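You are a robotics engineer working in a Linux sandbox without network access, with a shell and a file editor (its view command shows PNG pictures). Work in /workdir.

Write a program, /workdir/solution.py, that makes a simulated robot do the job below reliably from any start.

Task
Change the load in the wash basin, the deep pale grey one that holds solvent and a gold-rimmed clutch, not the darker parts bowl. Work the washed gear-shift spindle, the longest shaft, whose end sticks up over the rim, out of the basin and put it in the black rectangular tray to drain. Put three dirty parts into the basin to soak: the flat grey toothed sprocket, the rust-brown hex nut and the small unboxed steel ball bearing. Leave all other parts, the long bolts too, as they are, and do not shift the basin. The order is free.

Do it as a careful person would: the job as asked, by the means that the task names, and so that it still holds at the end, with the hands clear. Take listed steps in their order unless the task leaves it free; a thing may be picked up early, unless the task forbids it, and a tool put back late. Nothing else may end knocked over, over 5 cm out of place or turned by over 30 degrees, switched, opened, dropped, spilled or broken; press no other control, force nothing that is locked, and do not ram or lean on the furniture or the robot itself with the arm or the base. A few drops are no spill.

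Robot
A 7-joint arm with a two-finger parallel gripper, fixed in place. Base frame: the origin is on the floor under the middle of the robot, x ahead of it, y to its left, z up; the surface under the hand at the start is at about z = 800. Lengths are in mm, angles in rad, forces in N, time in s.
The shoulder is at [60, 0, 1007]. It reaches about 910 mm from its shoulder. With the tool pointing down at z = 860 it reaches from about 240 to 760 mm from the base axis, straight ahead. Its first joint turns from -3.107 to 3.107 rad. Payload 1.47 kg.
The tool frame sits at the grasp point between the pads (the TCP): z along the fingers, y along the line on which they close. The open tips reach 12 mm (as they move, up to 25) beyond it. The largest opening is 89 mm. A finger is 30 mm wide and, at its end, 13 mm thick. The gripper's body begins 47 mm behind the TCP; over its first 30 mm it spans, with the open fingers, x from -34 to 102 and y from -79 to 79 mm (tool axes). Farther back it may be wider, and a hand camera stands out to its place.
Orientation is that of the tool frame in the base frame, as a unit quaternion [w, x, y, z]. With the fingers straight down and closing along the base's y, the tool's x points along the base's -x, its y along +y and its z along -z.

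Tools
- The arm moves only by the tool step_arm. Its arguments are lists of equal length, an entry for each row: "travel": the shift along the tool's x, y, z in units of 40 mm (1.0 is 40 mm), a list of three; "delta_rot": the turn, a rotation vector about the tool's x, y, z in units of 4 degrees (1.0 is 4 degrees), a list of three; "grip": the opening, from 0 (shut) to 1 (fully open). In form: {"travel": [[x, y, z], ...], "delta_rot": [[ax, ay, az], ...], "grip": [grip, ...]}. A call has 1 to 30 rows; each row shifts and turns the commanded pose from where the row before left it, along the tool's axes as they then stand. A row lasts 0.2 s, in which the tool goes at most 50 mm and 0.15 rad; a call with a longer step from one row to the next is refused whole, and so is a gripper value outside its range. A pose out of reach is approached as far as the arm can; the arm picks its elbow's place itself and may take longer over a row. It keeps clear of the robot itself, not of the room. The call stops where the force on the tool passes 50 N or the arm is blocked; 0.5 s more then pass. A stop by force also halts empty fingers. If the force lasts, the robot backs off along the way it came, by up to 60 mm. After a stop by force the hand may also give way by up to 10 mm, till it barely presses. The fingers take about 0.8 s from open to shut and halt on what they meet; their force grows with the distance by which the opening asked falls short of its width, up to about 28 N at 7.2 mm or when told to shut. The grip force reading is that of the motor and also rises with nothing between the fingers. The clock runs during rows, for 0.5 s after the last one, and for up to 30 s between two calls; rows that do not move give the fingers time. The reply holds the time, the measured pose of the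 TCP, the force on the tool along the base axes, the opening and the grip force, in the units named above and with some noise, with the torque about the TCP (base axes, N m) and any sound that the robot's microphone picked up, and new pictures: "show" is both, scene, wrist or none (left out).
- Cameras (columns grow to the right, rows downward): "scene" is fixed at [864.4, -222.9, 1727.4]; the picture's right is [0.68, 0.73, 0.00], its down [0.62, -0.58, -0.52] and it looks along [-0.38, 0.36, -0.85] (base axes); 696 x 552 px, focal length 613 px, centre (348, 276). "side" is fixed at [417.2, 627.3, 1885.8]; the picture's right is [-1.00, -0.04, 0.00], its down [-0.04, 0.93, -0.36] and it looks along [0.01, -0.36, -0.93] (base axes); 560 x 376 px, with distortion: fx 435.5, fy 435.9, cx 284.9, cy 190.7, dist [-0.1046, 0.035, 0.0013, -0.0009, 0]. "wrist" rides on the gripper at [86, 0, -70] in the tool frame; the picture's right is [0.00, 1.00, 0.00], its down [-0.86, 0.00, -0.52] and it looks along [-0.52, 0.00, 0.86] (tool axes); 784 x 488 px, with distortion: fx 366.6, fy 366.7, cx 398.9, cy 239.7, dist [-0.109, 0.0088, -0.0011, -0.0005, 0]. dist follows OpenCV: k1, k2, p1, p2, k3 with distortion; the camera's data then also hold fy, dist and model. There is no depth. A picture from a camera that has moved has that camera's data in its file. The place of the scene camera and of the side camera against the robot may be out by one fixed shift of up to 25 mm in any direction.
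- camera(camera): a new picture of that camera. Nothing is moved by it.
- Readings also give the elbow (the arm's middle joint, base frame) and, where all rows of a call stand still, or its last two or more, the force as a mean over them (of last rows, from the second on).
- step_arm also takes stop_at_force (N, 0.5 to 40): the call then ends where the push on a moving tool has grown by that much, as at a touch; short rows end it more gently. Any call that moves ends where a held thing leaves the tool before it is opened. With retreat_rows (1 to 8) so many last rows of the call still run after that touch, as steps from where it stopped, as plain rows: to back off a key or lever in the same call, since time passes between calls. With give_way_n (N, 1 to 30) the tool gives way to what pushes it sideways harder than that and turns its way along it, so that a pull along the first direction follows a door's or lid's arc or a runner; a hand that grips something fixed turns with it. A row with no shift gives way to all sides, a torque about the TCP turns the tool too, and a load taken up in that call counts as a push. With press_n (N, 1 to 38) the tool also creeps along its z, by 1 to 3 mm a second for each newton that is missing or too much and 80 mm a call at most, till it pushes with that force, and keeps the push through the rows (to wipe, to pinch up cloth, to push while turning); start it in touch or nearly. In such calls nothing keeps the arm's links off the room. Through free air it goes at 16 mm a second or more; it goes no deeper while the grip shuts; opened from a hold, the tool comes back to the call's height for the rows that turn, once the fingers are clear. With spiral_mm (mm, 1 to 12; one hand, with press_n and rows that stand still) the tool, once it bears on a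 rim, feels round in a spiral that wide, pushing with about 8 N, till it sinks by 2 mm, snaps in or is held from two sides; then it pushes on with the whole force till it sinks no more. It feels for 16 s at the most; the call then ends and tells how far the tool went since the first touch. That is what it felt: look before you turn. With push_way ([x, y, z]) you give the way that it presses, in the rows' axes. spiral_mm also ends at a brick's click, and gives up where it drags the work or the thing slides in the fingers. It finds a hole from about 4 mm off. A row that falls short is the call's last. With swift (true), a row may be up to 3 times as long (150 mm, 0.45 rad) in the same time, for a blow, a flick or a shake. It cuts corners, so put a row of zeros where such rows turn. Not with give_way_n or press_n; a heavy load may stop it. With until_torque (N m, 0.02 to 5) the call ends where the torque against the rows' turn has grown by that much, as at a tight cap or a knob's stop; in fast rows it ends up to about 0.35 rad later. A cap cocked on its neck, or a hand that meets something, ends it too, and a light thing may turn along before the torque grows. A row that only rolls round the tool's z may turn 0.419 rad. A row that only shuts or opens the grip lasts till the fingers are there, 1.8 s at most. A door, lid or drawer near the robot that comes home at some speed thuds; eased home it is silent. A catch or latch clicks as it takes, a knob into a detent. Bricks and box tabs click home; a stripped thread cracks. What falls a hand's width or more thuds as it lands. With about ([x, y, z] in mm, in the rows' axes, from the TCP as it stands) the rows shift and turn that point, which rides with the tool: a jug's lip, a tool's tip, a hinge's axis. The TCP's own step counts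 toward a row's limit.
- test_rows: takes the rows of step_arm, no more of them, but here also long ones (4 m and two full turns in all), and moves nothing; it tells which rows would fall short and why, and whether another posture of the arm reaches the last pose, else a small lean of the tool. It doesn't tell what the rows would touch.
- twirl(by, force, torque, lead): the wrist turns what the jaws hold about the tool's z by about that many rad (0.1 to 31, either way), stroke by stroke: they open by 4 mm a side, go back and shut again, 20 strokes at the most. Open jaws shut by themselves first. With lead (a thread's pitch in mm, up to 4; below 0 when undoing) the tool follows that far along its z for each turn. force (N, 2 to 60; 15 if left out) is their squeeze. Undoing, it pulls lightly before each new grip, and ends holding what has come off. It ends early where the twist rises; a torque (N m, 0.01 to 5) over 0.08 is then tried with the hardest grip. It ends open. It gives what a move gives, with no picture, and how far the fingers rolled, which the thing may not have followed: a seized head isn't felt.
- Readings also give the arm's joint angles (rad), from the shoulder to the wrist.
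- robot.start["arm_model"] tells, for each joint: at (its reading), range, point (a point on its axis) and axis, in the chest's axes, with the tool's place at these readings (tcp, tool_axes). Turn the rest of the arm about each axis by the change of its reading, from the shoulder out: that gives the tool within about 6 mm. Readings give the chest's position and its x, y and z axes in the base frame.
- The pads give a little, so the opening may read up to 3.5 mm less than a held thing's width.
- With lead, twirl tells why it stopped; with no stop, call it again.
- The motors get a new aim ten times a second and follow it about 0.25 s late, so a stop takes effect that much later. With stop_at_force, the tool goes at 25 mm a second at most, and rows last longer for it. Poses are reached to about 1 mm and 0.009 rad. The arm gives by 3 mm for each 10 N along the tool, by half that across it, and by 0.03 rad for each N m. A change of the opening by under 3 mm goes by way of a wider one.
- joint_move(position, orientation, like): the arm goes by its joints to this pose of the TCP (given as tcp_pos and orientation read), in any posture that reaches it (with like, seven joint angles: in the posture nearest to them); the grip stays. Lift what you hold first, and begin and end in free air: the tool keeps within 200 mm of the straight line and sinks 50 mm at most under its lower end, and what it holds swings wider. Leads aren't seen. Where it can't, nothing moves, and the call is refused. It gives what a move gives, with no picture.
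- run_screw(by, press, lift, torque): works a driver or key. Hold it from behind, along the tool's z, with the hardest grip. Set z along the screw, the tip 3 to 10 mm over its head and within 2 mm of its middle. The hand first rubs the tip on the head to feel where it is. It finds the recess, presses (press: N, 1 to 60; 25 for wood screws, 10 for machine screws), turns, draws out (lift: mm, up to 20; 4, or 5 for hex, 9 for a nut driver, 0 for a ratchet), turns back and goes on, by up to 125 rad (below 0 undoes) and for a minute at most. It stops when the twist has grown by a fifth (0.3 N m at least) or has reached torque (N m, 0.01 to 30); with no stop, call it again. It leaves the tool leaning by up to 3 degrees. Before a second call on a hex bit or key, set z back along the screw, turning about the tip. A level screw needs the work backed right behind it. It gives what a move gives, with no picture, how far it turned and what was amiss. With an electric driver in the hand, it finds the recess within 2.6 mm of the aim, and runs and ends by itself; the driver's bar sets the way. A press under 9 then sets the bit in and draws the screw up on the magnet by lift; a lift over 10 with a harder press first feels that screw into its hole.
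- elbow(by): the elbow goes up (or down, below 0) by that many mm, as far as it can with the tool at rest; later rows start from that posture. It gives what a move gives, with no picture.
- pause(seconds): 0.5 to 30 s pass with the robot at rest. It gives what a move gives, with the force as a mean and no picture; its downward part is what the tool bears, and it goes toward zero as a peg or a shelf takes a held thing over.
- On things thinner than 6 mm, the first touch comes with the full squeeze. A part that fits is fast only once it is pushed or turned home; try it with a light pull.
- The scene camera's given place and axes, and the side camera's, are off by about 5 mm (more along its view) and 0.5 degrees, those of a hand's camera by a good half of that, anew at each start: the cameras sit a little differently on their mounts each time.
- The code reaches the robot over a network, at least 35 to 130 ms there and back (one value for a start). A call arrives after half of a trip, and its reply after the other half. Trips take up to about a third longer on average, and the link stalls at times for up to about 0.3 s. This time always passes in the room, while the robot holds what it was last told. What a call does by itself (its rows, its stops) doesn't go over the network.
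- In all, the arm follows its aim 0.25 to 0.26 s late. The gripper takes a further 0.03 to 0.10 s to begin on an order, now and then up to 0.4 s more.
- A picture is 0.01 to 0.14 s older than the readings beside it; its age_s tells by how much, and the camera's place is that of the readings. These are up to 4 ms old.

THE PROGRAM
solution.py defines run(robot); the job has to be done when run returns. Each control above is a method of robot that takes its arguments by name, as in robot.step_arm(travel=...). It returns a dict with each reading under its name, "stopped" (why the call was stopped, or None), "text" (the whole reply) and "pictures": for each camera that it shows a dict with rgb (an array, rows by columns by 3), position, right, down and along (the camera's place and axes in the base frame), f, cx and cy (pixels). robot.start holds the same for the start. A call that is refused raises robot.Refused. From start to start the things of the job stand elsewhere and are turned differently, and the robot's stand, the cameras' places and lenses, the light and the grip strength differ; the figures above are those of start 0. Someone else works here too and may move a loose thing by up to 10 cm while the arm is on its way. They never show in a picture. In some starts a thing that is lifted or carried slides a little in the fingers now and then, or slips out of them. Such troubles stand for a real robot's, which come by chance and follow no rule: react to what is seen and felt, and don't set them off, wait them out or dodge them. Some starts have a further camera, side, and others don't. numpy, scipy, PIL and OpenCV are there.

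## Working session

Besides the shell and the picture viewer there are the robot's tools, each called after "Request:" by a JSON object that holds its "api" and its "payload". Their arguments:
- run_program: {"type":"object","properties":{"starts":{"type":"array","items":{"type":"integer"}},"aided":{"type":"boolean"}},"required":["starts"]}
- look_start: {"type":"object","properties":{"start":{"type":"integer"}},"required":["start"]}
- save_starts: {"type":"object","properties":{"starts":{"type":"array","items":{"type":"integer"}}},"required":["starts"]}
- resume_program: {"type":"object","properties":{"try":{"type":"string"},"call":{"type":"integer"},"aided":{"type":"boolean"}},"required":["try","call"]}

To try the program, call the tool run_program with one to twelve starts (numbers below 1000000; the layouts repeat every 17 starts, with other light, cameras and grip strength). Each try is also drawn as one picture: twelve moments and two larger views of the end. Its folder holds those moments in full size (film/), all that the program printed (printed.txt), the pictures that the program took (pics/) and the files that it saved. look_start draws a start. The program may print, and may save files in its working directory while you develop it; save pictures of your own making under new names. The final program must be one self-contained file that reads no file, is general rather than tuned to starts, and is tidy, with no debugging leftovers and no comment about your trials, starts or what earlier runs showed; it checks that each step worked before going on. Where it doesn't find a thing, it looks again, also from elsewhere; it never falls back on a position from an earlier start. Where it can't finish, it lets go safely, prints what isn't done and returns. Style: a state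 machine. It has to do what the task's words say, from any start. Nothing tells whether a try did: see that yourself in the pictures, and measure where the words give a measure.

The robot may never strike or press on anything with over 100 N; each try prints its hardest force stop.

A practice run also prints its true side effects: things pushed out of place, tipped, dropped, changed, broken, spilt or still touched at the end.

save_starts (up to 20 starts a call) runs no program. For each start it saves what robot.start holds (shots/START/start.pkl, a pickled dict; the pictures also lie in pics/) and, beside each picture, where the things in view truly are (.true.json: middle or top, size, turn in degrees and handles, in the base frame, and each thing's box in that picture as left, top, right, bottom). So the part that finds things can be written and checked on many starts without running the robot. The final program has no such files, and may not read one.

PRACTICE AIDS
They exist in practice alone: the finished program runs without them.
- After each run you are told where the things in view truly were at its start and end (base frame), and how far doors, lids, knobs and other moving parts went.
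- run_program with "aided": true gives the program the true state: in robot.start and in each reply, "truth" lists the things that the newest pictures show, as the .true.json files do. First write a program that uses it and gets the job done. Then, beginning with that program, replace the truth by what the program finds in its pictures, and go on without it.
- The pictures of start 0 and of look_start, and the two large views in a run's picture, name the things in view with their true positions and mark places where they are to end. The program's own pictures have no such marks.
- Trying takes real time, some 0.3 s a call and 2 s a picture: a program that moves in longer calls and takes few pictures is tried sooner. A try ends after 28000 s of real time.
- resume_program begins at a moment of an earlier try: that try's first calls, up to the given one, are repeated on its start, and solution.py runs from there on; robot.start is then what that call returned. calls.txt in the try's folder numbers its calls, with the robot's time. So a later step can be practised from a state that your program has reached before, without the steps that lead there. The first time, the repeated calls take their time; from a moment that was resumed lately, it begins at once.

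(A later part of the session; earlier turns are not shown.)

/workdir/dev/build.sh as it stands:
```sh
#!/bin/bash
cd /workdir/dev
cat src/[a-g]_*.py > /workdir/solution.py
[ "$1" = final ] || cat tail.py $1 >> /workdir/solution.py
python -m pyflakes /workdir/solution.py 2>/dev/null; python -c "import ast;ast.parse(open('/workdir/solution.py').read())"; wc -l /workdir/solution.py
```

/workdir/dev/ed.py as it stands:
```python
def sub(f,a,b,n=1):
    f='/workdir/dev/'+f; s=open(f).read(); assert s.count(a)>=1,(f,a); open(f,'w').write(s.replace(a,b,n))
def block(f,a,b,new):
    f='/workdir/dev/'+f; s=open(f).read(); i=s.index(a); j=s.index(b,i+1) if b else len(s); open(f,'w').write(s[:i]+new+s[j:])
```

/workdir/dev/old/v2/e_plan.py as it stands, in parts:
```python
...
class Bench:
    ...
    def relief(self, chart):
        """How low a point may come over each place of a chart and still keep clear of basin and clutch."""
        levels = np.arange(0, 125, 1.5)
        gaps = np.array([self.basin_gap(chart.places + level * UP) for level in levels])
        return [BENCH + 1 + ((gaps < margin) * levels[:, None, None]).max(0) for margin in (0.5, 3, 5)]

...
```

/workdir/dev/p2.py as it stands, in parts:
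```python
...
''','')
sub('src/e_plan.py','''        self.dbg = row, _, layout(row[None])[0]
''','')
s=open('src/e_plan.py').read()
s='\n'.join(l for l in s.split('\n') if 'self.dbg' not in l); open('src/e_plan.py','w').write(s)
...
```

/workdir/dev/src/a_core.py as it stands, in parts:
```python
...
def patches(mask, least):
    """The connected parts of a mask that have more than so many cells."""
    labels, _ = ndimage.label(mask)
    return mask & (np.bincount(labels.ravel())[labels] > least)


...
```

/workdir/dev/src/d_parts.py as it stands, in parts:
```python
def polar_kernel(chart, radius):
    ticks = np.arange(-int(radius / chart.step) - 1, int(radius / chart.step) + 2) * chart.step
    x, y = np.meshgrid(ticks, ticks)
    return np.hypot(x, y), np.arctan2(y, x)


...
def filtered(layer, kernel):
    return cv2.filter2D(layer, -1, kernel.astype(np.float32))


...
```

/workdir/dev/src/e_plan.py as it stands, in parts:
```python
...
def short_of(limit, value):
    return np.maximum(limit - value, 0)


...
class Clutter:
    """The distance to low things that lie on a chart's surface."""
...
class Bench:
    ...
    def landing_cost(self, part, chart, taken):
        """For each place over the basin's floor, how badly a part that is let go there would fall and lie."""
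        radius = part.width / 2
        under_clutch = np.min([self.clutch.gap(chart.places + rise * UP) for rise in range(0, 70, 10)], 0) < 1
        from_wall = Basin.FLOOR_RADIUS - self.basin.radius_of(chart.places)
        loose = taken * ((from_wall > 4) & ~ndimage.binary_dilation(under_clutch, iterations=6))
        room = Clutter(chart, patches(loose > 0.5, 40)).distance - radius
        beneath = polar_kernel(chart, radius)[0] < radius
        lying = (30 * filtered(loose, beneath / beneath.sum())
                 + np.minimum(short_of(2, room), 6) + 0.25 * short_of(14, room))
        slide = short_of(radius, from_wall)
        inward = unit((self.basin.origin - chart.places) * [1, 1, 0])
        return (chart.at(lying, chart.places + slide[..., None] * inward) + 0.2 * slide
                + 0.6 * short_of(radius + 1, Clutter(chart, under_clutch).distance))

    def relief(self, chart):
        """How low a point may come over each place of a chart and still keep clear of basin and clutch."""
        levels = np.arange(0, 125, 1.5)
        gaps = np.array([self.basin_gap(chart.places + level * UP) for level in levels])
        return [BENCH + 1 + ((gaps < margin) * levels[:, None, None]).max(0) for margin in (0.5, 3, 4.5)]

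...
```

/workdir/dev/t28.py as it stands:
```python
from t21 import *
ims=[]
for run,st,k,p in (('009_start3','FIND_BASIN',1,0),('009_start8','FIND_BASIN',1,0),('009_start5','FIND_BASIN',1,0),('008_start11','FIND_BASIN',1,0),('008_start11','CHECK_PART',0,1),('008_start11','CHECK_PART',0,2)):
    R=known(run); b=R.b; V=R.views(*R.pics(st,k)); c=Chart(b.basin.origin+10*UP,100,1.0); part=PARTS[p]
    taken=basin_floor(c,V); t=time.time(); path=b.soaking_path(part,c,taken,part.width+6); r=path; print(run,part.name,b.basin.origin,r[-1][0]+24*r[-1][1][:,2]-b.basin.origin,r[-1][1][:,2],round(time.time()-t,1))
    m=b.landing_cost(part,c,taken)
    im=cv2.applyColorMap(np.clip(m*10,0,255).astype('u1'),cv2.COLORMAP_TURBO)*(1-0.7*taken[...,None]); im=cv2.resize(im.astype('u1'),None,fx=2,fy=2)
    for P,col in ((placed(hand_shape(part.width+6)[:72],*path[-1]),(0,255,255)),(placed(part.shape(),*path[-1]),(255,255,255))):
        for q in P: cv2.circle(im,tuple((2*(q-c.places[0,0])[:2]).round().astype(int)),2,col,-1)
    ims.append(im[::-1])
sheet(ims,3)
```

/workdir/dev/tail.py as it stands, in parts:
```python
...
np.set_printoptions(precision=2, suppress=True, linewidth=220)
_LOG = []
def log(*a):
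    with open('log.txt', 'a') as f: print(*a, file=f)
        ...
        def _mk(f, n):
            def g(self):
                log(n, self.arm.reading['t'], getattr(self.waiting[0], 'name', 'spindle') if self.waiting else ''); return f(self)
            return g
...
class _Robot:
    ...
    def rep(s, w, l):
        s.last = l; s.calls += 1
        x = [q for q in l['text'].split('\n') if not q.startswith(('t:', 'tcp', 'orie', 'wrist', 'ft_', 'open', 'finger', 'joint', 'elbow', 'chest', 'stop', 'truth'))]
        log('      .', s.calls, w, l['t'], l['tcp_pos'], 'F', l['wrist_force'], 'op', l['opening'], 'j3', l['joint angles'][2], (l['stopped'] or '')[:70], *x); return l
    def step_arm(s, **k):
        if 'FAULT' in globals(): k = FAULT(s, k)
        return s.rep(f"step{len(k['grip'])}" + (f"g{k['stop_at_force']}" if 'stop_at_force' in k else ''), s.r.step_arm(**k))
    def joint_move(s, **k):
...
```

View /workdir/dev/a.png

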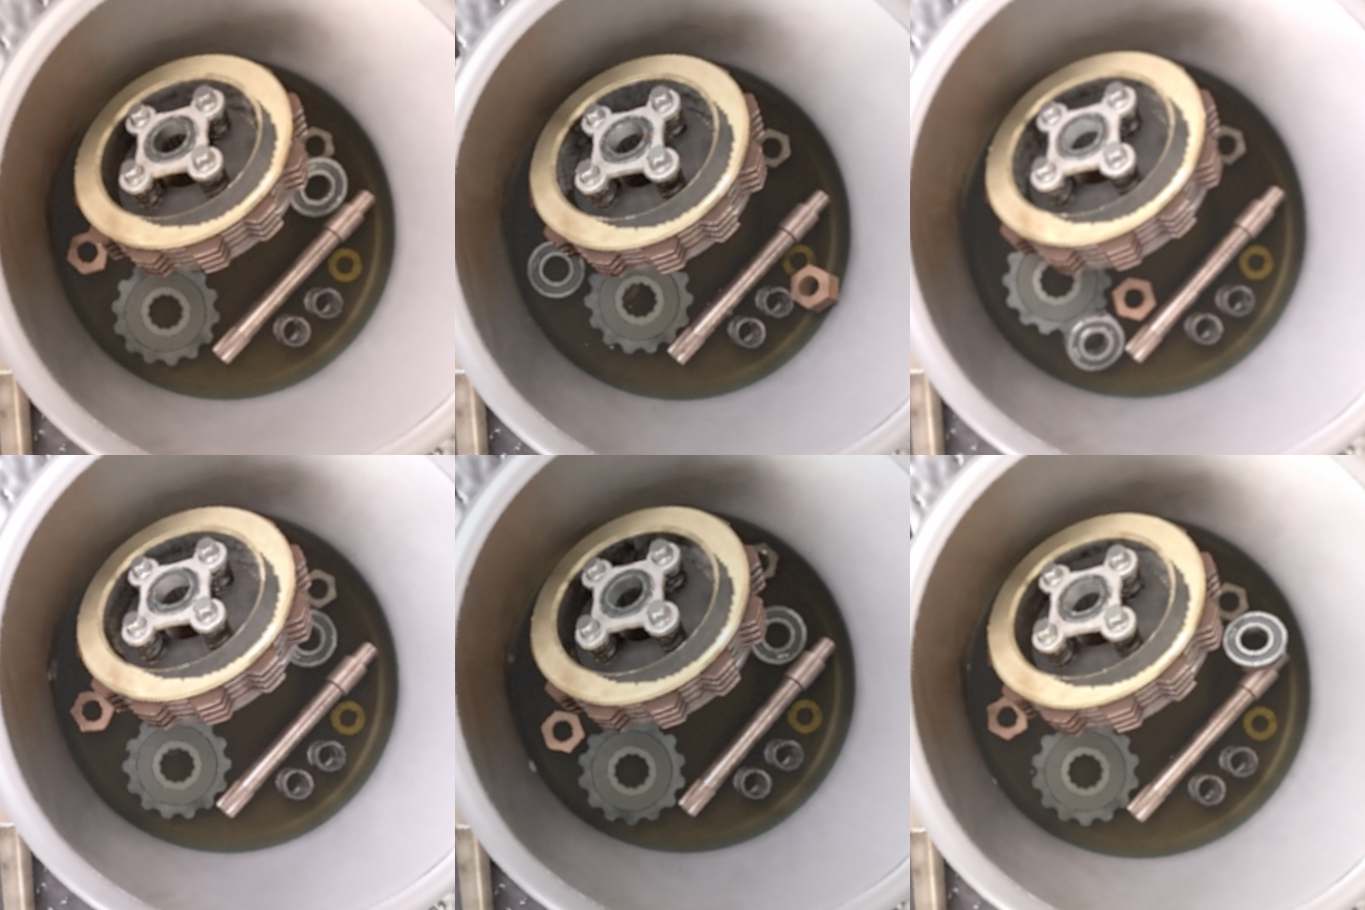

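```bash
cd /workdir/runs; awk '/^CHOOSE.*ball/{p=1} /^CHOOSE.*hex/{p=0} p' 010_start7/log.txt | grep -v "err \[" | grep -v " jm " | grep -v "op 88" | grep -v "pic " | cut -c1-200; for s in 0 1; do grep -A7 "^RELEASE_PART.*hex" 010_start$s/log.txt | cut -c1-200; done;  grep -A7 "^RELEASE_PART.*spr" 010_start1/log.txt | cut -c1-200
```

```text
CHOOSE 207.3 ball bearing
    part_leads [10.3] [array([240.85, 121.92, 813.  ]), array([551.69,  79.94, 813.  ]), array([648.69, 175.94, 813.  ]), array([722.68, 574.09, 813.  ])] 
FIND_PART 207.3 ball bearing
    locate_part [0.4] (np.float32(0.85454017), array([240.22, 121.91, 810.  ])) 
GRASP_PART 227.2 ball bearing
    part_grasp [0.9] 43.0 [240.22 121.91 823.56] [ 0.  0. -1.] [-0.41  0.91  0.  ]
    soaking_path [7.8] array([-23.43, -69.06,  36.2 ]) [ 0.07  0.04 -1.  ] 8
      . 108 step14 240.5 [237.6, 120.8, 890.5] F [-0.9, 0.0, -0.6] op 42.9 j3 -0.218 
      . 111 step13g3 244.5 [239.5, 121.6, 830.7] F [0.0, -0.2, -0.3] op 42.9 j3 -0.257 
      . 112 step9g2.5 246.4 [240.2, 122.4, 823.8] F [-0.2, 0.2, 1.2] op 42.9 j3 -0.26 stopped in row 7: the force on the tool changed by as much as was aske
      . 113 step1 247.2 [240.0, 122.2, 824.8] F [0.3, -0.3, -0.2] op 42.9 j3 -0.26 
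      . 114 step1 248.5 [240.1, 122.2, 824.7] F [-0.5, -0.8, -0.2] op 0.0 j3 -0.26  mean force: [0.12, 0.45, 0.23]
      . 115 step1 249.7 [239.4, 121.8, 824.9] F [0.2, 0.2, -0.2] op 43.3 j3 -0.258  mean force: [0.01, -0.11, 0.15]
      . 116 step5 251.2 [238.2, 121.6, 895.2] F [-0.5, 0.4, 0.1] op 43.3 j3 -0.209 
FIND_PART 251.2 ball bearing
      . 117 step15 254.8 [160.6, 157.7, 971.8] F [0.5, -0.3, 0.1] op 89.0 j3 0.293 
        TRUE worn ball bearing [303.0, 171.0, 804.0] 11.0 0
      . 120 step6 257.8 [250.0, 109.2, 963.1] F [0.7, 0.5, -0.7] op 89.0 j3 -0.232 
    locate_part [1.4] (np.float32(0.46689677), array([301.93, 170.68, 805.  ])) 
SEARCH_PART 258.9 ball bearing
      . 123 step10 263.0 [321.4, 221.4, 1131.7] F [-0.2, 0.6, -0.4] op 89.0 j3 0.084 
      . 126 step10 267.0 [401.4, -1.0, 1135.7] F [0.2, 0.1, -0.5] op 89.0 j3 -0.202 
      . 129 step10 271.2 [323.5, -221.2, 1136.4] F [-0.3, -0.1, 0.6] op 89.0 j3 -0.216 
      . 132 step22 277.8 [629.4, 303.1, 1176.2] F [0.0, 0.9, 0.3] op 89.0 j3 0.565 
    part_leads [5.0] [array([302.27, 171.1 , 813.  ]), array([508.48, 411.97, 813.  ]), array([386.36, 175.54, 813.  ]), array([472.36, 172.54, 813.  ])] 
FIND_PART 279.3 ball bearing
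      . 135 step15 288.4 [296.1, 187.7, 965.6] F [-0.2, 1.0, 0.5] op 89.0 j3 0.082 
      . 138 step6 291.0 [323.5, 92.3, 951.8] F [0.5, 0.3, 0.6] op 89.0 j3 -0.195 
    locate_part [1.6] (np.float32(0.81595427), array([302.01, 170.34, 808.  ])) 
GRASP_PART 292.0 ball bearing
    part_grasp [0.6] 43.0 [302.01 170.34 823.56] [ 0.  0. -1.] [0.91 0.42 0.  ]
    soaking_path [7.0] array([-23.43, -69.06,  36.2 ]) [ 0.07  0.04 -1.  ] 8
      . 141 step6 303.7 [300.3, 172.5, 894.3] F [-0.4, 0.5, 0.0] op 42.6 j3 0.206 
      . 144 step13g3 307.9 [301.6, 170.5, 831.4] F [0.3, -0.1, 0.2] op 42.6 j3 0.225 
      . 145 step9g2.5 310.1 [302.8, 170.5, 823.8] F [-0.5, 0.6, -0.7] op 42.6 j3 0.229 stopped in row 8: the force on the tool changed by as much as was aske
      . 146 step1 310.8 [301.7, 169.4, 824.9] F [0.0, -0.8, -0.4] op 42.6 j3 0.227 
      . 147 step1 311.8 [301.8, 169.4, 825.2] F [0.4, 0.4, 1.1] op 31.5 j3 0.229  mean force: [0.41, -0.42, 0.67]
CARRY_PART 311.8 ball bearing
    way_off [0.0] [  0.     0.   107.74]
      . 148 step6 313.5 [300.9, 171.4, 936.6] F [0.6, 0.7, -0.3] op 0.0 j3 0.188 
FIND_PART 313.5 ball bearing
        TRUE worn ball bearing [324.0, 245.0, 804.0] -120.0 180
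    locate_part [1.5] (np.float32(0.8366649), array([323.01, 244.84, 809.  ])) 
FIND_PART 320.0 ball bearing
    locate_part [1.6] (np.float32(0.89179355), array([323.01, 244.84, 809.  ])) 
GRASP_PART 328.0 ball bearing
    part_grasp [0.6] 43.0 [320.21 244.7  825.81] [-0.17 -0.01 -0.98] [ 0.98  0.05 -0.17]
    soaking_path [7.2] array([-23.43, -69.06,  36.2 ]) [ 0.07  0.04 -1.  ] 8
      . 161 step10 340.6 [333.8, 245.9, 894.8] F [-0.8, -1.3, 0.0] op 43.4 j3 0.056 
      . 164 step13g3 344.6 [321.7, 243.4, 833.6] F [0.7, 0.0, 0.0] op 43.4 j3 0.073 
      . 165 step9g2.5 346.6 [319.8, 245.0, 826.1] F [-1.0, 0.2, 0.0] op 43.4 j3 0.077 stopped in row 7: the force on the tool changed by as much as was aske
      . 166 step1 347.4 [320.6, 245.5, 826.2] F [0.3, 0.0, 0.2] op 43.4 j3 0.077 
      . 167 step1 348.9 [320.6, 245.8, 826.9] F [-0.7, 0.7, 2.7] op 31.3 j3 0.077  mean force: [-0.31, 0.14, 1.18]
CARRY_PART 348.9 ball bearing
    way_off [0.0] [  0.    0.  107.9]
      . 168 step6 350.7 [319.7, 244.0, 938.1] F [-0.4, -0.1, 0.0] op 31.8 j3 0.077 
      . 169 step23 355.8 [772.7, 134.6, 946.5] F [0.5, 0.8, -0.1] op 31.8 j3 0.026 
        TRUE worn ball bearing [777.0, 143.0, 924.0] -53.0 162
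    shown_by [0.1] Basin True
RELEASE_PART 356.6 ball bearing
      . 172 step22g3 361.8 [777.9, 134.5, 861.2] F [0.6, 0.1, -0.4] op 31.8 j3 0.03 
      . 173 step1 362.7 [778.0, 134.5, 860.8] F [0.2, -0.1, 0.0] op 37.6 j3 0.03  mean force: [-0.08, 0.09, -0.17]
      . 174 step13 366.0 [771.9, 133.1, 948.1] F [-0.2, 0.0, 0.7] op 37.6 j3 0.037 
CHECK_PART 366.0 ball bearing
        TRUE worn ball bearing [782.0, 143.0, 814.0] -63.0 159
    new_area [0.4] 913.7998 
    new_area [0.4] 978.4961 
    new_area [0.4] 1027.626 
RELEASE_PART 348.7 hex nut
      . 162 step16g3 353.0 [723.3, 186.3, 887.3] F [0.4, -0.2, -0.8] op 22.5 j3 -0.159 stopped in row 16: the force on the tool changed by as much as was ask
          err [-0.    0.38  0.11] [-0.   -0.01  0.2 ]
      . 163 step2 354.0 [723.9, 185.8, 890.3] F [-0.5, -0.6, 1.5] op 22.5 j3 -0.159 
          err [ 0.6  -0.12  0.11] [0.11 0.01 0.31]
      . 164 step1 355.0 [723.8, 185.9, 890.3] F [0.4, 0.5, -0.4] op 29.1 j3 -0.157  mean force: [-0.27, 0.15, -0.45]
          err [ 0.5  -0.02  0.11] [ 0.02 -0.14 -0.14]
      . 165 step8 357.2 [723.2, 185.5, 951.1] F [0.4, 0.3, -0.1] op 29.1 j3 -0.159 
RELEASE_PART 338.4 hex nut
      . 162 step27g3 344.1 [854.6, 122.2, 857.5] F [-0.4, 0.3, -0.3] op 22.8 j3 -0.298 stopped in row 25: the force on the tool changed by as much as was ask
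          err [-0.44 -0.15  0.19] [-0.06  0.01  0.09]
      . 163 step2 345.1 [854.9, 122.3, 860.7] F [-0.1, -0.2, -0.2] op 22.8 j3 -0.298 
          err [-0.14 -0.05  0.39] [0.04 0.01 0.15]
      . 164 step1 346.1 [854.9, 122.3, 860.7] F [-0.1, -1.2, 0.4] op 28.8 j3 -0.298  mean force: [-0.18, 0.05, 0.0]
          err [-0.14 -0.05  0.39] [0.07 0.11 0.15]
      . 165 step13 350.0 [852.2, 121.5, 955.4] F [0.6, 0.1, -0.2] op 28.8 j3 -0.298 
RELEASE_PART 199.0 sprocket
      . 95 step16g3 203.0 [762.1, 101.3, 885.8] F [1.6, 1.5, -0.7] op 59.1 j3 0.063 
          err [-0.31  0.51  0.65] [-0.17 -0.09 -0.27]
      . 96 step1 203.9 [762.6, 100.5, 885.5] F [2.4, 0.7, 0.5] op 65.7 j3 0.063  mean force: [1.72, 0.93, 0.31]
          err [ 0.19 -0.29  0.35] [-0.21  0.   -0.1 ]
      . 97 step9 206.3 [759.5, 98.3, 951.7] F [0.5, 0.0, 0.0] op 65.7 j3 0.091 
CHECK_PART 206.3 sprocket
      . 98 step14 210.1 [706.3, 220.9, 995.6] F [0.0, -0.1, 0.0] op 88.8 j3 0.007 
```

```bash
cd /workdir/runs; awk '/^GRASP_SPINDLE/{p=1} /^CHOOSE.*spr/{p=0} p' 010_start14/log.txt | grep -v "err \[" | grep -v " jm " | grep -v "op 88" | grep -v "pic " | cut -c1-260
```

```text
GRASP_SPINDLE 62.2 spindle
    spindle_grasp [12.4] [860.01 193.93 895.86] [ 0.46  0.19 -0.87] 8.29165079724424
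    tray_berth [2.9] [479.97 371.19 849.05] [ 0.51  0.34 -0.79]
      . 38 step10 93.8 [828.4, 181.5, 957.8] F [-0.2, 0.3, -1.1] op 30.6 j3 0.161 
    shown_by [0.1] Spindle True
      . 41 step18g4 99.1 [860.3, 193.4, 896.3] F [-0.1, 0.4, 0.9] op 30.6 j3 0.148 
      . 42 step1 100.3 [860.2, 193.2, 896.0] F [-0.6, 0.0, 0.0] op 16.4 j3 0.148  mean force: [0.19, -0.23, -0.15]
LIFT_SPINDLE 100.3 spindle
      . 43 step27g6 104.6 [855.8, 199.0, 947.0] F [0.2, 0.1, -0.8] op 0.1 j3 0.07 stopped in row 19: the held thing left the tool; the commanded pose is
SEARCH_SPINDLE 104.6 spindle
        TRUE gear-shift spindle [841.0, 162.0, 846.0] 53.0 76
    find_spindle [7.0] None 
FIND_SPINDLE 124.2 spindle
    find_clutch [1.3] Clutch(centre=array([772.65, 191.3 , 859.64]), axis=array([-0.42,  0.38,  0.83])) 
    find_spindle [5.6] Spindle(origin=array([777.52,  73.07, 810.38]), axes=array([[ 0.54,  0.83,  0.14],       [ 0.72, -0.54,  0.42],       [ 0.43, -0.13, -0.89]])) 
GRASP_SPINDLE 142.1 spindle
    spindle_grasp [11.9] [861.99 192.95 894.5 ] [ 0.48  0.17 -0.86] 8.175150254777595
    tray_berth [2.9] [493.12 361.03 848.44] [-0.35 -0.11 -0.93]
      . 65 step10 171.9 [827.5, 181.9, 954.5] F [-0.1, 0.5, 0.6] op 30.3 j3 0.119 
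    shown_by [0.1] Spindle True
      . 68 step18g4 177.3 [861.5, 193.5, 893.7] F [-0.2, -0.5, 0.8] op 30.3 j3 0.11 
      . 69 step1 178.5 [861.4, 193.4, 893.5] F [-1.3, -0.3, -0.5] op 16.1 j3 0.11  mean force: [-0.19, -0.05, -0.07]
LIFT_SPINDLE 178.5 spindle
      . 70 step27g6 184.6 [846.0, 196.4, 981.9] F [0.6, -0.2, -2.6] op 15.5 j3 -0.019 
LAY_SPINDLE 184.6 spindle
      . 71 step25 190.2 [494.2, 362.2, 998.2] F [-0.2, -0.2, -2.6] op 15.5 j3 0.311 
        TRUE gear-shift spindle [504.0, 308.0, 970.0] 117.0 45
    shown_by [0.1] Tray True
      . 74 step28g6 197.5 [492.1, 361.1, 862.0] F [-0.4, 0.1, -2.8] op 15.5 j3 0.307 
      . 75 step15g2 199.4 [491.9, 361.8, 850.7] F [0.0, -0.2, -2.7] op 15.5 j3 0.307 stopped in row 7: the force on the tool changed by as much as was aske
      . 76 step1 200.5 [492.0, 361.9, 851.0] F [-0.5, 0.9, -0.5] op 34.1 j3 0.307  mean force: [0.25, -0.01, -0.71]
      . 77 step6 202.3 [508.1, 365.4, 906.6] F [0.5, 1.0, -0.6] op 34.1 j3 0.309 
CHECK_SPINDLE 202.3 spindle
        TRUE gear-shift spindle [498.0, 306.0, 818.0] 120.0 13
    find_spindle [5.1] Spindle(origin=array([451.22, 416.87, 811.77]), axes=array([[ 0.5 , -0.56, -0.66],       [-0.86, -0.26, -0.44],       [ 0.07,  0.79, -0.61]])) 
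FIND_BASIN 214.5 sprocket
    refit [1.1] [804.44 156.56 800.  ] [804.61 156.22 800.  ] 0.58
    find_clutch [0.8] Clutch(centre=array([772.53, 190.8 , 859.78]), axis=array([-0.42,  0.38,  0.82])) 
```

```bash
cd /workdir/dev; cat > p3.py <<'EOF'
from ed import *
sub('src/e_plan.py','(0.5, 3, 4.5)]','(0.5, 3, 5)]')
block('src/e_plan.py','        room = Clutter(chart, patches(loose','        slide = ','''        beneath = polar_kernel(chart, radius)[0] < radius
        lying = 30 * filtered(loose, beneath / beneath.sum())
        for least, weight in ((0.5, 0.7), (0.1, 0.3)):
            room = Clutter(chart, patches(loose > least, 40)).distance - radius
            lying += weight * (np.minimum(short_of(2, room), 6) + 0.25 * short_of(14, room))
''')
sub('tail.py',"""                log(n, self.arm.reading['t'],""","""                _NOW[:] = [n, getattr(self.waiting[0], 'name', 'spindle') if self.waiting else '']
                log(n, self.arm.reading['t'],""")
sub('tail.py',"_LOG = []","_NOW = ['', '']")
sub('tail.py',"""        if 'FAULT' in globals(): k = FAULT(s, k)
""","""        cut = FAULT(s, k) if 'FAULT' in globals() else None
        if cut is not None:
            z = [[0, 0, 0]]
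            s.r.step_arm(**{a: k[a][:cut] for a in ('travel', 'delta_rot', 'grip')})
            s.r.step_arm(travel=z, delta_rot=z, grip=[min(1, (s.last['opening'] + 8) / 89)])
            l = dict(s.r.step_arm(travel=z, delta_rot=z, grip=[0])); l['stopped'] = 'INJECTED the held thing left the tool'; s.calls += 2
            return s.rep('fault', l)
""")
EOF
python p3.py; cat > f1.py <<'EOF'
import zlib
_done = set()
def FAULT(s, k):
    key = zlib.crc32(str(s.start['tcp_pos'] + s.start['joint angles'] + s.start['wrist_force']).encode())
    rnd = np.random.default_rng([key, len(_done)])
    state, item = _NOW
    n = len(k['grip'])
    if item in _done or n < 12 or k['grip'][0] > 0: return None
    if state == 'LAY_SPINDLE' or (state == 'CARRY_PART'):
        _done.add(item); return max(1, int(n * rnd.uniform(0.05, 0.8)))
EOF
python t28.py; ./build.sh f1.py
```

```text
009_start3 sprocket [804.27 205.64 800.  ] [-37.35 -58.38  63.16] [ 0.08 -0.07 -0.99] 8.7
009_start8 sprocket [804.09 254.57 800.  ] [-36.81 -57.88  64.11] [ 0.1   0.   -0.99] 8.9
009_start5 sprocket [804.48 155.29 800.  ] [-35.94 -57.77  62.39] [ 0.04  0.09 -1.  ] 6.9
008_start11 sprocket [853.61 204.58 800.  ] [-36.42 -56.69  62.47] [ 0.22  0.1  -0.97] 7.8
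008_start11 ball bearing [853.61 204.58 800.  ] [ 17.29 -32.93  66.81] [ 0.46  0.04 -0.89] 7.6
008_start11 hex nut [853.61 204.58 800.  ] [-78.08 -16.77  62.41] [ 0.11  0.08 -0.99] 6.4
1687 /workdir/solution.py
```

Request:
{"api": "run_program", "payload": {"starts": [4,13,15,12], "aided": true}}

```text
start 4: the program ran to its end; ended at 1200 s after 610 calls; force stops 0; side effects: clutch spring tipped; clutch spring tipped; picture: runs/011_start4/film.png
truly, at the start (base frame, mm): gear-shift spindle middle [842.0, 255.0, 847.0], turned 50.0 degrees; drain tray middle [492.0, 400.0, 833.0], turned 180.0 degrees; front sprocket middle [451.0, 353.0, 812.0], turned -178.0 degrees; wash basin middle [804.0, 255.0, 846.0], turned 90.0 degrees; rusty nut middle [445.0, 269.0, 814.0], turned -178.0 degrees; worn ball bearing middle [319.0, 193.0, 804.0], turned 78.0 degrees; rubber mallet middle [260.0, 420.0, 829.0], turned 94.0 degrees; worn ball bearing inner race middle [319.0, 193.0, 804.0], turned to 0.0 degrees (shut 0.0, open 360.0); long flange bolt middle [417.0, 434.0, 811.0], turned -110.0 degrees
truly, at the end (base frame, mm): gear-shift spindle middle [528.0, 429.0, 817.0], turned -61.0 degrees; drain tray middle [493.0, 400.0, 833.0], turned 180.0 degrees; front sprocket middle [689.0, 256.0, 895.0], turned 179.0 degrees; wash basin middle [805.0, 255.0, 846.0], turned 90.0 degrees; rusty nut middle [860.0, 203.0, 815.0], turned -70.0 degrees; worn ball bearing middle [770.0, 196.0, 808.0], turned 115.0 degrees; sprocket cover middle [468.0, 100.0, 825.0], turned 90.0 degrees; clutch cover middle [510.0, -152.0, 842.0], turned 90.0 degrees; flat screwdriver middle [225.0, -100.0, 815.0], turned 92.0 degrees; kick-start lever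 middle [647.0, 101.0, 815.0], turned 90.0 degrees; oil-filter rotor cover middle [695.0, -207.0, 875.0], turned 93.0 degrees; kick-start lever boss middle [634.0, 214.0, 811.0], turned to -0.0 degrees (shut 0.0, open -95.0)
truly, parts that move: worn ball bearing inner race turns from 0 (shut) to 360 (open) degrees: 0 at the start, 0 to 0 on the way, -0 at the end; kick-start lever boss turns from 0 (shut) to -95 (open) degrees: -0 at the start, -0 to -0 on the way, -0 at the end; degreaser bottle trigger turns from 0 (shut) to 20 (open) degrees: -0 at the start, -0 to -0 on the way, -0 at the end; caliper slider slides from 0 (shut) to 150 (open) mm: -0 at the start, -0 to -0 on the way, -0 at the end; bearing box lid turns from 0 (shut) to 150 (open) degrees: -0 at the start, -0 to -0 on the way, -0 at the end; bearing box lid turns from 0 (shut) to 150 (open) degrees: -0 at the start, -0 to -0 on the way, -0 at the end; bearing box lid turns from 0 (shut) to 150 (open) degrees: -0 at the start, -0 to -0 on the way, -0 at the end
Not done: the sprocket is not in the basin.

start 13: the program ran to its end; ended at 1126 s after 590 calls; force stops 0; side effects: none; picture: runs/011_start13/film.png
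truly, at the start (base frame, mm): gear-shift spindle middle [842.0, 155.0, 847.0], turned 50.0 degrees; drain tray middle [492.0, 300.0, 833.0], turned 180.0 degrees; front sprocket middle [451.0, 254.0, 812.0], turned -178.0 degrees; wash basin middle [804.0, 156.0, 846.0], turned 90.0 degrees; rusty nut middle [444.0, 170.0, 814.0], turned -178.0 degrees; worn ball bearing middle [237.0, 86.0, 804.0], turned 113.0 degrees; sprocket cover middle [468.0, 1.0, 825.0], turned 90.0 degrees; worn ball bearing inner race middle [237.0, 86.0, 804.0], turned to 0.0 degrees (shut 0.0, open 360.0); long flange bolt middle [502.0, 246.0, 816.0], turned -51.0 degrees; kick-start lever boss middle [634.0, 114.0, 811.0], turned to -0.0 degrees (shut 0.0, open -95.0); clutch cover middle [510.0, -252.0, 842.0], turned 90.0 degrees; kick-start lever middle [647.0, 1.0, 815.0], turned 90.0 degrees; long flange bolt middle [417.0, 334.0, 811.0], turned -110.0 degrees
truly, at the end (base frame, mm): 
truly, parts that move: worn ball bearing inner race turns from 0 (shut) to 360 (open) degrees: 0 at the start, 0 to 0 on the way, 0 at the end; kick-start lever boss turns from 0 (shut) to -95 (open) degrees: -0 at the start, -0 to -0 on the way, -0 at the end; caliper slider slides from 0 (shut) to 150 (open) mm: -0 at the start, -0 to -0 on the way, -0 at the end; bearing box lid turns from 0 (shut) to 150 (open) degrees: -0 at the start, -0 to -0 on the way, -0 at the end; bearing box lid turns from 0 (shut) to 150 (open) degrees: -0 at the start, -0 to -0 on the way, -0 at the end; bearing box lid turns from 0 (shut) to 150 (open) degrees: -0 at the start, -0 to -0 on the way, -0 at the end; degreaser bottle trigger turns from 0 (shut) to 20 (open) degrees: -0 at the start, -0 to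 -0 on the way, -0 at the end; tester contact finger turns from 0 (shut) to 110 (open) degrees: 110 at the start, 110 to 110 on the way, 110 at the end
Not done: the sprocket is not in the basin.
Not done: the ball bearing is not in the basin.

start 15: the program ran to its end; ended at 966 s after 520 calls; force stops 0; side effects: none; picture: runs/011_start15/film.png
truly, at the start (base frame, mm): gear-shift spindle middle [842.0, 205.0, 847.0], turned 50.0 degrees; drain tray middle [492.0, 350.0, 833.0], turned 180.0 degrees; front sprocket middle [451.0, 303.0, 812.0], turned -178.0 degrees; wash basin middle [804.0, 205.0, 846.0], turned 90.0 degrees; rusty nut middle [445.0, 219.0, 814.0], turned -178.0 degrees; worn ball bearing middle [248.0, 118.0, 804.0], turned -17.0 degrees; rubber mallet middle [260.0, 370.0, 829.0], turned 94.0 degrees; long flange bolt middle [417.0, 384.0, 811.0], turned -110.0 degrees; worn ball bearing inner race middle [248.0, 118.0, 804.0], turned to 0.0 degrees (shut 0.0, open 360.0); long flange bolt middle [433.0, 461.0, 812.0], turned -92.0 degrees
truly, at the end (base frame, mm): gear-shift spindle middle [526.0, 367.0, 825.0], turned 113.0 degrees; drain tray middle [491.0, 349.0, 833.0], turned 179.0 degrees; front sprocket middle [540.0, 229.0, 825.0], turned -41.0 degrees; wash basin middle [805.0, 205.0, 846.0], turned 90.0 degrees; rusty nut middle [789.0, 154.0, 810.0], turned 1.0 degrees; worn ball bearing middle [756.0, 155.0, 809.0], turned 121.0 degrees; sprocket cover middle [468.0, 50.0, 825.0], turned 90.0 degrees; clutch cover middle [510.0, -202.0, 842.0], turned 90.0 degrees; flat screwdriver middle [225.0, -150.0, 815.0], turned 92.0 degrees; kick-start lever middle [645.0, 48.0, 815.0],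 turned 91.0 degrees; kick-start lever boss middle [630.0, 161.0, 811.0], turned to -0.0 degrees (shut 0.0, open -95.0); long flange bolt middle [499.0, 295.0, 818.0], turned -51.0 degrees
truly, parts that move: worn ball bearing inner race turns from 0 (shut) to 360 (open) degrees: 0 at the start, 0 to 0 on the way, 0 at the end; kick-start lever boss turns from 0 (shut) to -95 (open) degrees: -0 at the start, -0 to -0 on the way, -0 at the end; bearing box lid turns from 0 (shut) to 150 (open) degrees: -0 at the start, -0 to -0 on the way, -0 at the end; degreaser bottle trigger turns from 0 (shut) to 20 (open) degrees: -0 at the start, -0 to -0 on the way, -0 at the end; caliper slider slides from 0 (shut) to 150 (open) mm: -0 at the start, -0 to -0 on the way, -0 at the end; bearing box lid turns from 0 (shut) to 150 (open) degrees: -0 at the start, -0 to -0 on the way, -0 at the end; bearing box lid turns from 0 (shut) to 150 (open) degrees: -0 at the start, -0 to -0 on the way, -0 at the end
Not done: the sprocket is not in the basin.

start 12: the program ran to its end; ended at 575 s after 277 calls; force stops 0; side effects: none; picture: runs/011_start12/film.png
truly, at the start (base frame, mm): gear-shift spindle middle [842.0, 205.0, 847.0], turned 50.0 degrees; drain tray middle [514.0, 515.0, 829.0], turned 177.0 degrees; front sprocket middle [469.0, 472.0, 811.0], turned 180.0 degrees; wash basin middle [804.0, 205.0, 846.0], turned 90.0 degrees; rusty nut middle [459.0, 388.0, 814.0], turned 180.0 degrees; worn ball bearing middle [285.0, -45.0, 804.0], turned -144.0 degrees; clutch cover middle [510.0, -202.0, 842.0], turned 90.0 degrees; sprocket cover middle [468.0, 50.0, 825.0], turned 90.0 degrees; worn ball bearing inner race middle [285.0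, -45.0, 804.0], turned to 0.0 degrees (shut 0.0, open 360.0); flat screwdriver middle [225.0, -150.0, 815.0], turned 92.0 degrees
truly, at the end (base frame, mm): gear-shift spindle middle [557.0, 540.0, 828.0], turned -65.0 degrees; drain tray middle [514.0, 515.0, 829.0], turned 177.0 degrees; front sprocket middle [706.0, 245.0, 895.0], turned -116.0 degrees; wash basin middle [804.0, 205.0, 846.0], turned 90.0 degrees; rusty nut middle [793.0, 156.0, 810.0], turned -32.0 degrees; worn ball bearing middle [766.0, 144.0, 808.0], turned -94.0 degrees; sprocket cover middle [468.0, 50.0, 825.0], turned 90.0 degrees; clutch cover middle [510.0, -202.0, 842.0], turned 90.0 degrees; flat screwdriver middle [225.0, -150.0, 815.0], turned 92.0 degrees; kick-start lever middle [646.0, 51.0, 815.0], turned 90.0 degrees; kick-start lever boss middle [634.0, 164.0, 811.0], turned to -0.0 degrees (shut 0.0, open -95.0)
truly, parts that move: worn ball bearing inner race turns from 0 (shut) to 360 (open) degrees: 0 at the start, 0 to 0 on the way, -0 at the end; kick-start lever boss turns from 0 (shut) to -95 (open) degrees: -0 at the start, -0 to -0 on the way, -0 at the end; degreaser bottle trigger turns from 0 (shut) to 20 (open) degrees: -0 at the start, -0 to -0 on the way, -0 at the end; caliper slider slides from 0 (shut) to 150 (open) mm: 0.1 at the start, 0.1 to 0.1 on the way, 0.1 at the end; tester contact finger turns from 0 (shut) to 110 (open) degrees: 110 at the start, 110 to 110 on the way, 110 at the end; bearing box lid turns from 0 (shut) to 150 (open) degrees: -0 at the start, -0 to -0 on the way, -0 at the end; bearing box lid turns from 0 (shut) to 150 (open) degrees: -0 at the start, -0 to -0 on the way, -0 at the end; bearing box lid turns from 0 (shut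) to 150 (open) degrees: -0 at the start, -0 to -0 on the way, -0 at the end
```

```bash
cd /workdir/dev; python sumy.py 011; cat > lg.sh <<'EOF'
#!/bin/bash
# lg.sh run from to : condensed log between two regexes
awk "/$2/{p=1} /$3/{if(p)exit} p" /workdir/runs/$1/log.txt | grep -v "err \[" | grep -v " jm " | grep -v "op 8[89]" | grep -v soaking_path | grep -v way_off | grep -v "shown_by.*True" | sed -e 's/np.float32//; s/array//g; s/  */ /g; s/stopped in row/STOP/; s/the force on the tool changed by as much.*/guard/; s/mean force.*//; s/j3 [-0-9.]*//' | awk '/^ pic/{printf "%s",$0; next} {print}' | cut -c1-${4:-170}
EOF
chmod +x lg.sh; ./lg.sh 011_start12 '^CARRY_PART.*spr' '^CHOOSE.*ball'; echo; ./lg.sh 011_start15 '^CARRY_PART.*spr' '^CHOOSE.*ball' | head -70
```

```text
011_start4 SURVEY G:spin SLIP@LIFT_[841.6,289.1,987.4] SEARCH_SPINDLE G:spin SLIP@LAY_S[834.0,291.1,1013.4] SEARCH_SPINDLE G:spin SLIP@LAY_S[837.7,303.4,1004.6] SEARCH_SPINDLE G:spin f G:spr h65 SLIP@CARRY[685.7,255.8,950.5] f SEARCH_PART f SEARCH_PART f SEARCH_PART SURVEY f SEARCH_PART f SEARCH_PART f SEARCH_PART SURVEY GIVE_UP f G:bal h33 SLIP@CARRY[531.3,228.9,939.7] f SEARCH_PART f G:bal h33 f G:hex h22 SLIP@CARRY[537.2,278.0,942.3] f SEARCH_PART f SEARCH_PART f G:hex h22 F4.1
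011_start12 SURVEY G:spin SLIP@LAY_S[806.4,285.9,1021.7] SEARCH_SPINDLE G:spin f G:spr h63 SLIP@CARRY[703.5,246.5,948.4] f G:bal h29 SLIP@CARRY[685.2,98.6,939.3] f f G:bal h29 F1.9 f G:hex h29 SLIP@CARRY[578.5,332.6,938.0] f SEARCH_PART f G:hex h29
011_start13 SURVEY G:spin SLIP@LIFT_[845.9,195.3,982.1] SEARCH_SPINDLE G:spin SLIP@LAY_S[770.7,248.3,1023.6] SEARCH_SPINDLE G:spin f G:spr h57 SLIP@CARRY[531.8,237.1,938.4] f SEARCH_PART f SEARCH_PART f SEARCH_PART SURVEY f SEARCH_PART f SEARCH_PART f SEARCH_PART SURVEY GIVE_UP f G:bal h25 SLIP@CARRY[655.4,109.3,955.4] f SEARCH_PART f G:bal h25 f G:bal h25 f G:bal h25 f G:bal h25 f G:bal h25 GIVE_UP f G:hex h21 SLIP@CARRY[557.5,163.0,944.4] f f G:hex h21
011_start15 SURVEY G:spin touch@LIFT_SP SLIP@LAY_S[832.7,244.0,1020.4] SEARCH_SPINDLE G:spin f G:spr h63 SLIP@CARRY[608.1,255.6,943.5] f SEARCH_PART f SEARCH_PART f SEARCH_PART SURVEY f G:spr h65 f SEARCH_PART f SEARCH_PART GIVE_UP f G:bal h29 SLIP@CARRY[629.2,157.6,940.9] f f G:bal h29 f G:hex h40 SLIP@CARRY[469.6,219.4,938.1] f G:hex h40
CARRY_PART 281.0 sprocket
 . 121 step6 282.9 [466.6, 471.5, 934.6] F [0.4, 0.4, -1.3] op 59.9  
 . 124 fault 289.1 [703.5, 246.5, 948.4] F [0.0, -0.7, -0.4] op 0.0  INJECTED the held thing left the tool 
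CHECK_PART 289.1 sprocket
 pic 34 TRUE front sprocket [706.0, 245.0, 895.0] -116.0 0
 pic 35 pic 36 new_area [0.4] 2625.962 
 new_area [0.4] 1038.7891 
 new_area [0.4] 615.7539 

CARRY_PART 288.8 sprocket
 . 123 step6 290.7 [450.1, 305.2, 935.8] F [-0.2, 0.4, -1.3] op 59.2  
 . 126 fault 295.5 [608.1, 255.6, 943.5] F [0.8, 0.0, 0.1] op 0.0  INJECTED the held thing left the tool 
FIND_PART 295.5 sprocket
 pic 34 TRUE gear-shift spindle [531.0, 373.0, 825.0] 117.0 157
 TRUE front sprocket [558.0, 248.0, 826.0] -43.0 168
 TRUE rusty nut [445.0, 220.0, 821.0] -178.0 2
 pic 35 pic 36 refit [2.1] [492.89 350.38 809.44] [492.87 350.27 809.7 ] [-0.03 0.03 1. ] 0.67
 pic 37 pic 38 locate_part [1.3] ((0.49331355), ([557.04, 245.16, 826.63])) 
SEARCH_PART 314.9 sprocket
 pic 39 pic 40 pic 41 pic 42 part_leads [3.4] [([564.15, 247.66, 813. ]), ([386.53, 173.97, 813. ]), ([506.01, 424.32, 813. ]), ([431.53, 177.97, 813. ])] 
FIND_PART 335.6 sprocket
 pic 43 pic 44 pic 45 refit [2.1] [492.87 350.27 809.7 ] [492.9 350.13 809.33] [-0.03 0.03 1. ] 0.67
 pic 46 pic 47 locate_part [1.2] ((0.4692488), ([557.92, 246.41, 829.49])) 
 pic 48 pic 49 locate_part [1.1] ((0.29087436), ([413.4 , 158.73, 858. ])) 
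 pic 50 pic 51 pic 52 refit [2.1] [492.9 350.13 809.33] [492.91 350.32 809.52] [-0.03 0.03 1. ] 0.66
 pic 53 pic 54 locate_part [1.3] ((0.26839545), ([515.33, 406.28, 815.45])) 
 pic 55 pic 56 locate_part [1.7] ((0.24297914), ([504.2 , 156.56, 855. ])) 
SEARCH_PART 394.2 sprocket
 pic 57 pic 58 pic 59 pic 60 part_leads [3.7] [([564.46, 248.47, 813. ]), ([516.6 , 402.83, 813. ]), ([386.43, 174.27, 813. ]), ([431.43, 177.27, 813. ])] 
FIND_PART 416.3 sprocket
 pic 61 pic 62 pic 63 refit [2.1] [492.91 350.32 809.52] [493.02 350.46 809.58] [-0.03 0.03 1. ] 0.66
 pic 64 pic 65 locate_part [1.3] ((0.49781373), ([557.81, 246.14, 828.68])) 
 pic 66 pic 67 pic 68 refit [2.0] [493.02 350.46 809.58] [492.97 350.31 809.57] [-0.03 0.03 1. ] 0.66
 pic 69 pic 70 locate_part [1.3] ((0.248907), ([518.66, 316.26, 833.6 ])) 
 pic 71 pic 72 locate_part [1.3] ((0.26658744), ([432.36, 159.56, 861. ])) 
 pic 73 pic 74 locate_part [1.3] ((0.2507055), ([479.82, 159.25, 861. ])) 
SEARCH_PART 474.6 sprocket
SURVEY 474.6 sprocket
 pic 75 pic 76 pic 77 pic 78 pic 79 pic 80 camera_offset [0.2] [ 1.64 0.89 -1.94] 
FIND_TRAY 502.6 sprocket
 pic 81 pic 82 pic 83 refit [1.9] [496. 351. 805.] [492.87 350.08 809.59] [-0.03 0.03 1. ] 0.67
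FIND_BASIN 520.2 sprocket
 pic 84 pic 85 pic 86 refit [1.1] [802.5 205. 800. ] [804.44 205.75 800. ] 0.59
 find_clutch [0.8] Clutch(centre=([772.61, 240.69, 859.5 ]), axis=([-0.41, 0.38, 0.83])) 
CHOOSE 531.6 sprocket
 part_leads [7.6] [([560.01, 247.44, 813. ]), ([515.53, 407.36, 813. ]), ([911.45, 404.6 , 813. ]), ([509.45, 611.6 , 813. ])] 
FIND_PART 531.6 sprocket
 pic 87 pic 88 pic 89 refit [2.1] [492.87 350.08 809.59] [493.08 350.35 809.55] [-0.03 0.03 1. ] 0.66
 pic 90 pic 91 locate_part [1.3] ((0.5206118), ([557.64, 245.94, 826.26])) 
GRASP_PART 560.0 sprocket
 part_grasp [0.6] 71.0 [557.97 245.96 834.22] [ 0.08 -0.06 -1. ] [ 0.83 -0.55 0.1 ]
 . 301 step14 573.5 [553.2, 252.0, 904.5] F [0.2, -0.4, 1.2] op 70.7  
 pic 92 . 304 step13g3 577.8 [557.4, 247.0, 843.2] F [1.6, -0.1, 2.8] op 71.3  
 . 305 step9g2.5 578.8 [557.6, 247.2, 842.4] F [0.5, 0.4, -0.1] op 71.3  STOP 2: guard
 . 306 step1 579.6 [556.5, 247.1, 845.1] F [1.0, 0.0, -0.2] op 70.9  
 . 307 step1 580.9 [559.4, 249.2, 856.4] F [-0.7, 1.5, 15.1] op 29.9  
 . 308 step1 583.4 [560.5, 249.0, 863.2] F [-0.4, 0.3, -0.2] op 71.6  
 . 309 step5 585.0 [552.0, 251.3, 905.3] F [-0.3, -1.2, 0.8] op 71.6  
FIND_PART 585.0 sprocket
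 pic 93 TRUE gear-shift spindle [529.0, 369.0, 825.0] 113.0 157
 TRUE front sprocket [544.0, 231.0, 825.0] -40.0 171
 pic 94 pic 95 refit [2.2] [493.08 350.35 809.55] [492.83 350.35 809.66] [-0.03 0.03 1. ] 0.66
 pic 96 pic 97 locate_part [1.3] ((0.47558722), ([543.6 , 229.94, 828.4 ])) 
SEARCH_PART 604.1 sprocket
 pic 98 pic 99 pic 100 pic 101 part_leads [3.5] [([550.83, 228.73, 813. ]), ([537.96, 268.59, 813. ]), ([534.54, 362.9 , 813. ])] 
FIND_PART 624.4 sprocket
 pic 102 pic 103 pic 104 refit [2.0] [492.83 350.35 809.66] [493.05 350.32 809.47] [-0.03 0.03 1. ] 0.66
 pic 105 pic 106 locate_part [1.2] ((0.47450894), ([542.87, 229.33, 826.94])) 
 pic 107 pic 108 pic 109 refit [2.0] [493.05 350.32 809.47] [492.92 350.34 809.58] [-0.03 0.03 1. ] 0.66
 pic 110 pic 111 locate_part [1.2] ((0.48879692), ([543.36, 229.13, 823.54])) 
 pic 112 pic 113 pic 114 refit [2.1] [492.92 350.34 809.58] [492.93 350.36 809.91] [-0.04 0.04 1. ] 0.66
 pic 115 pic 116 locate_part [1.3] ((0.2781678), ([513.18, 406.8 , 823.52])) 
SEARCH_PART 685.0 sprocket
 pic 117 pic 118 pic 119 pic 120 part_leads [3.3] [([551.03, 228.23, 813. ]), ([538.24, 268.8 , 813. ])] 
GIVE_UP 706.2 sprocket
```

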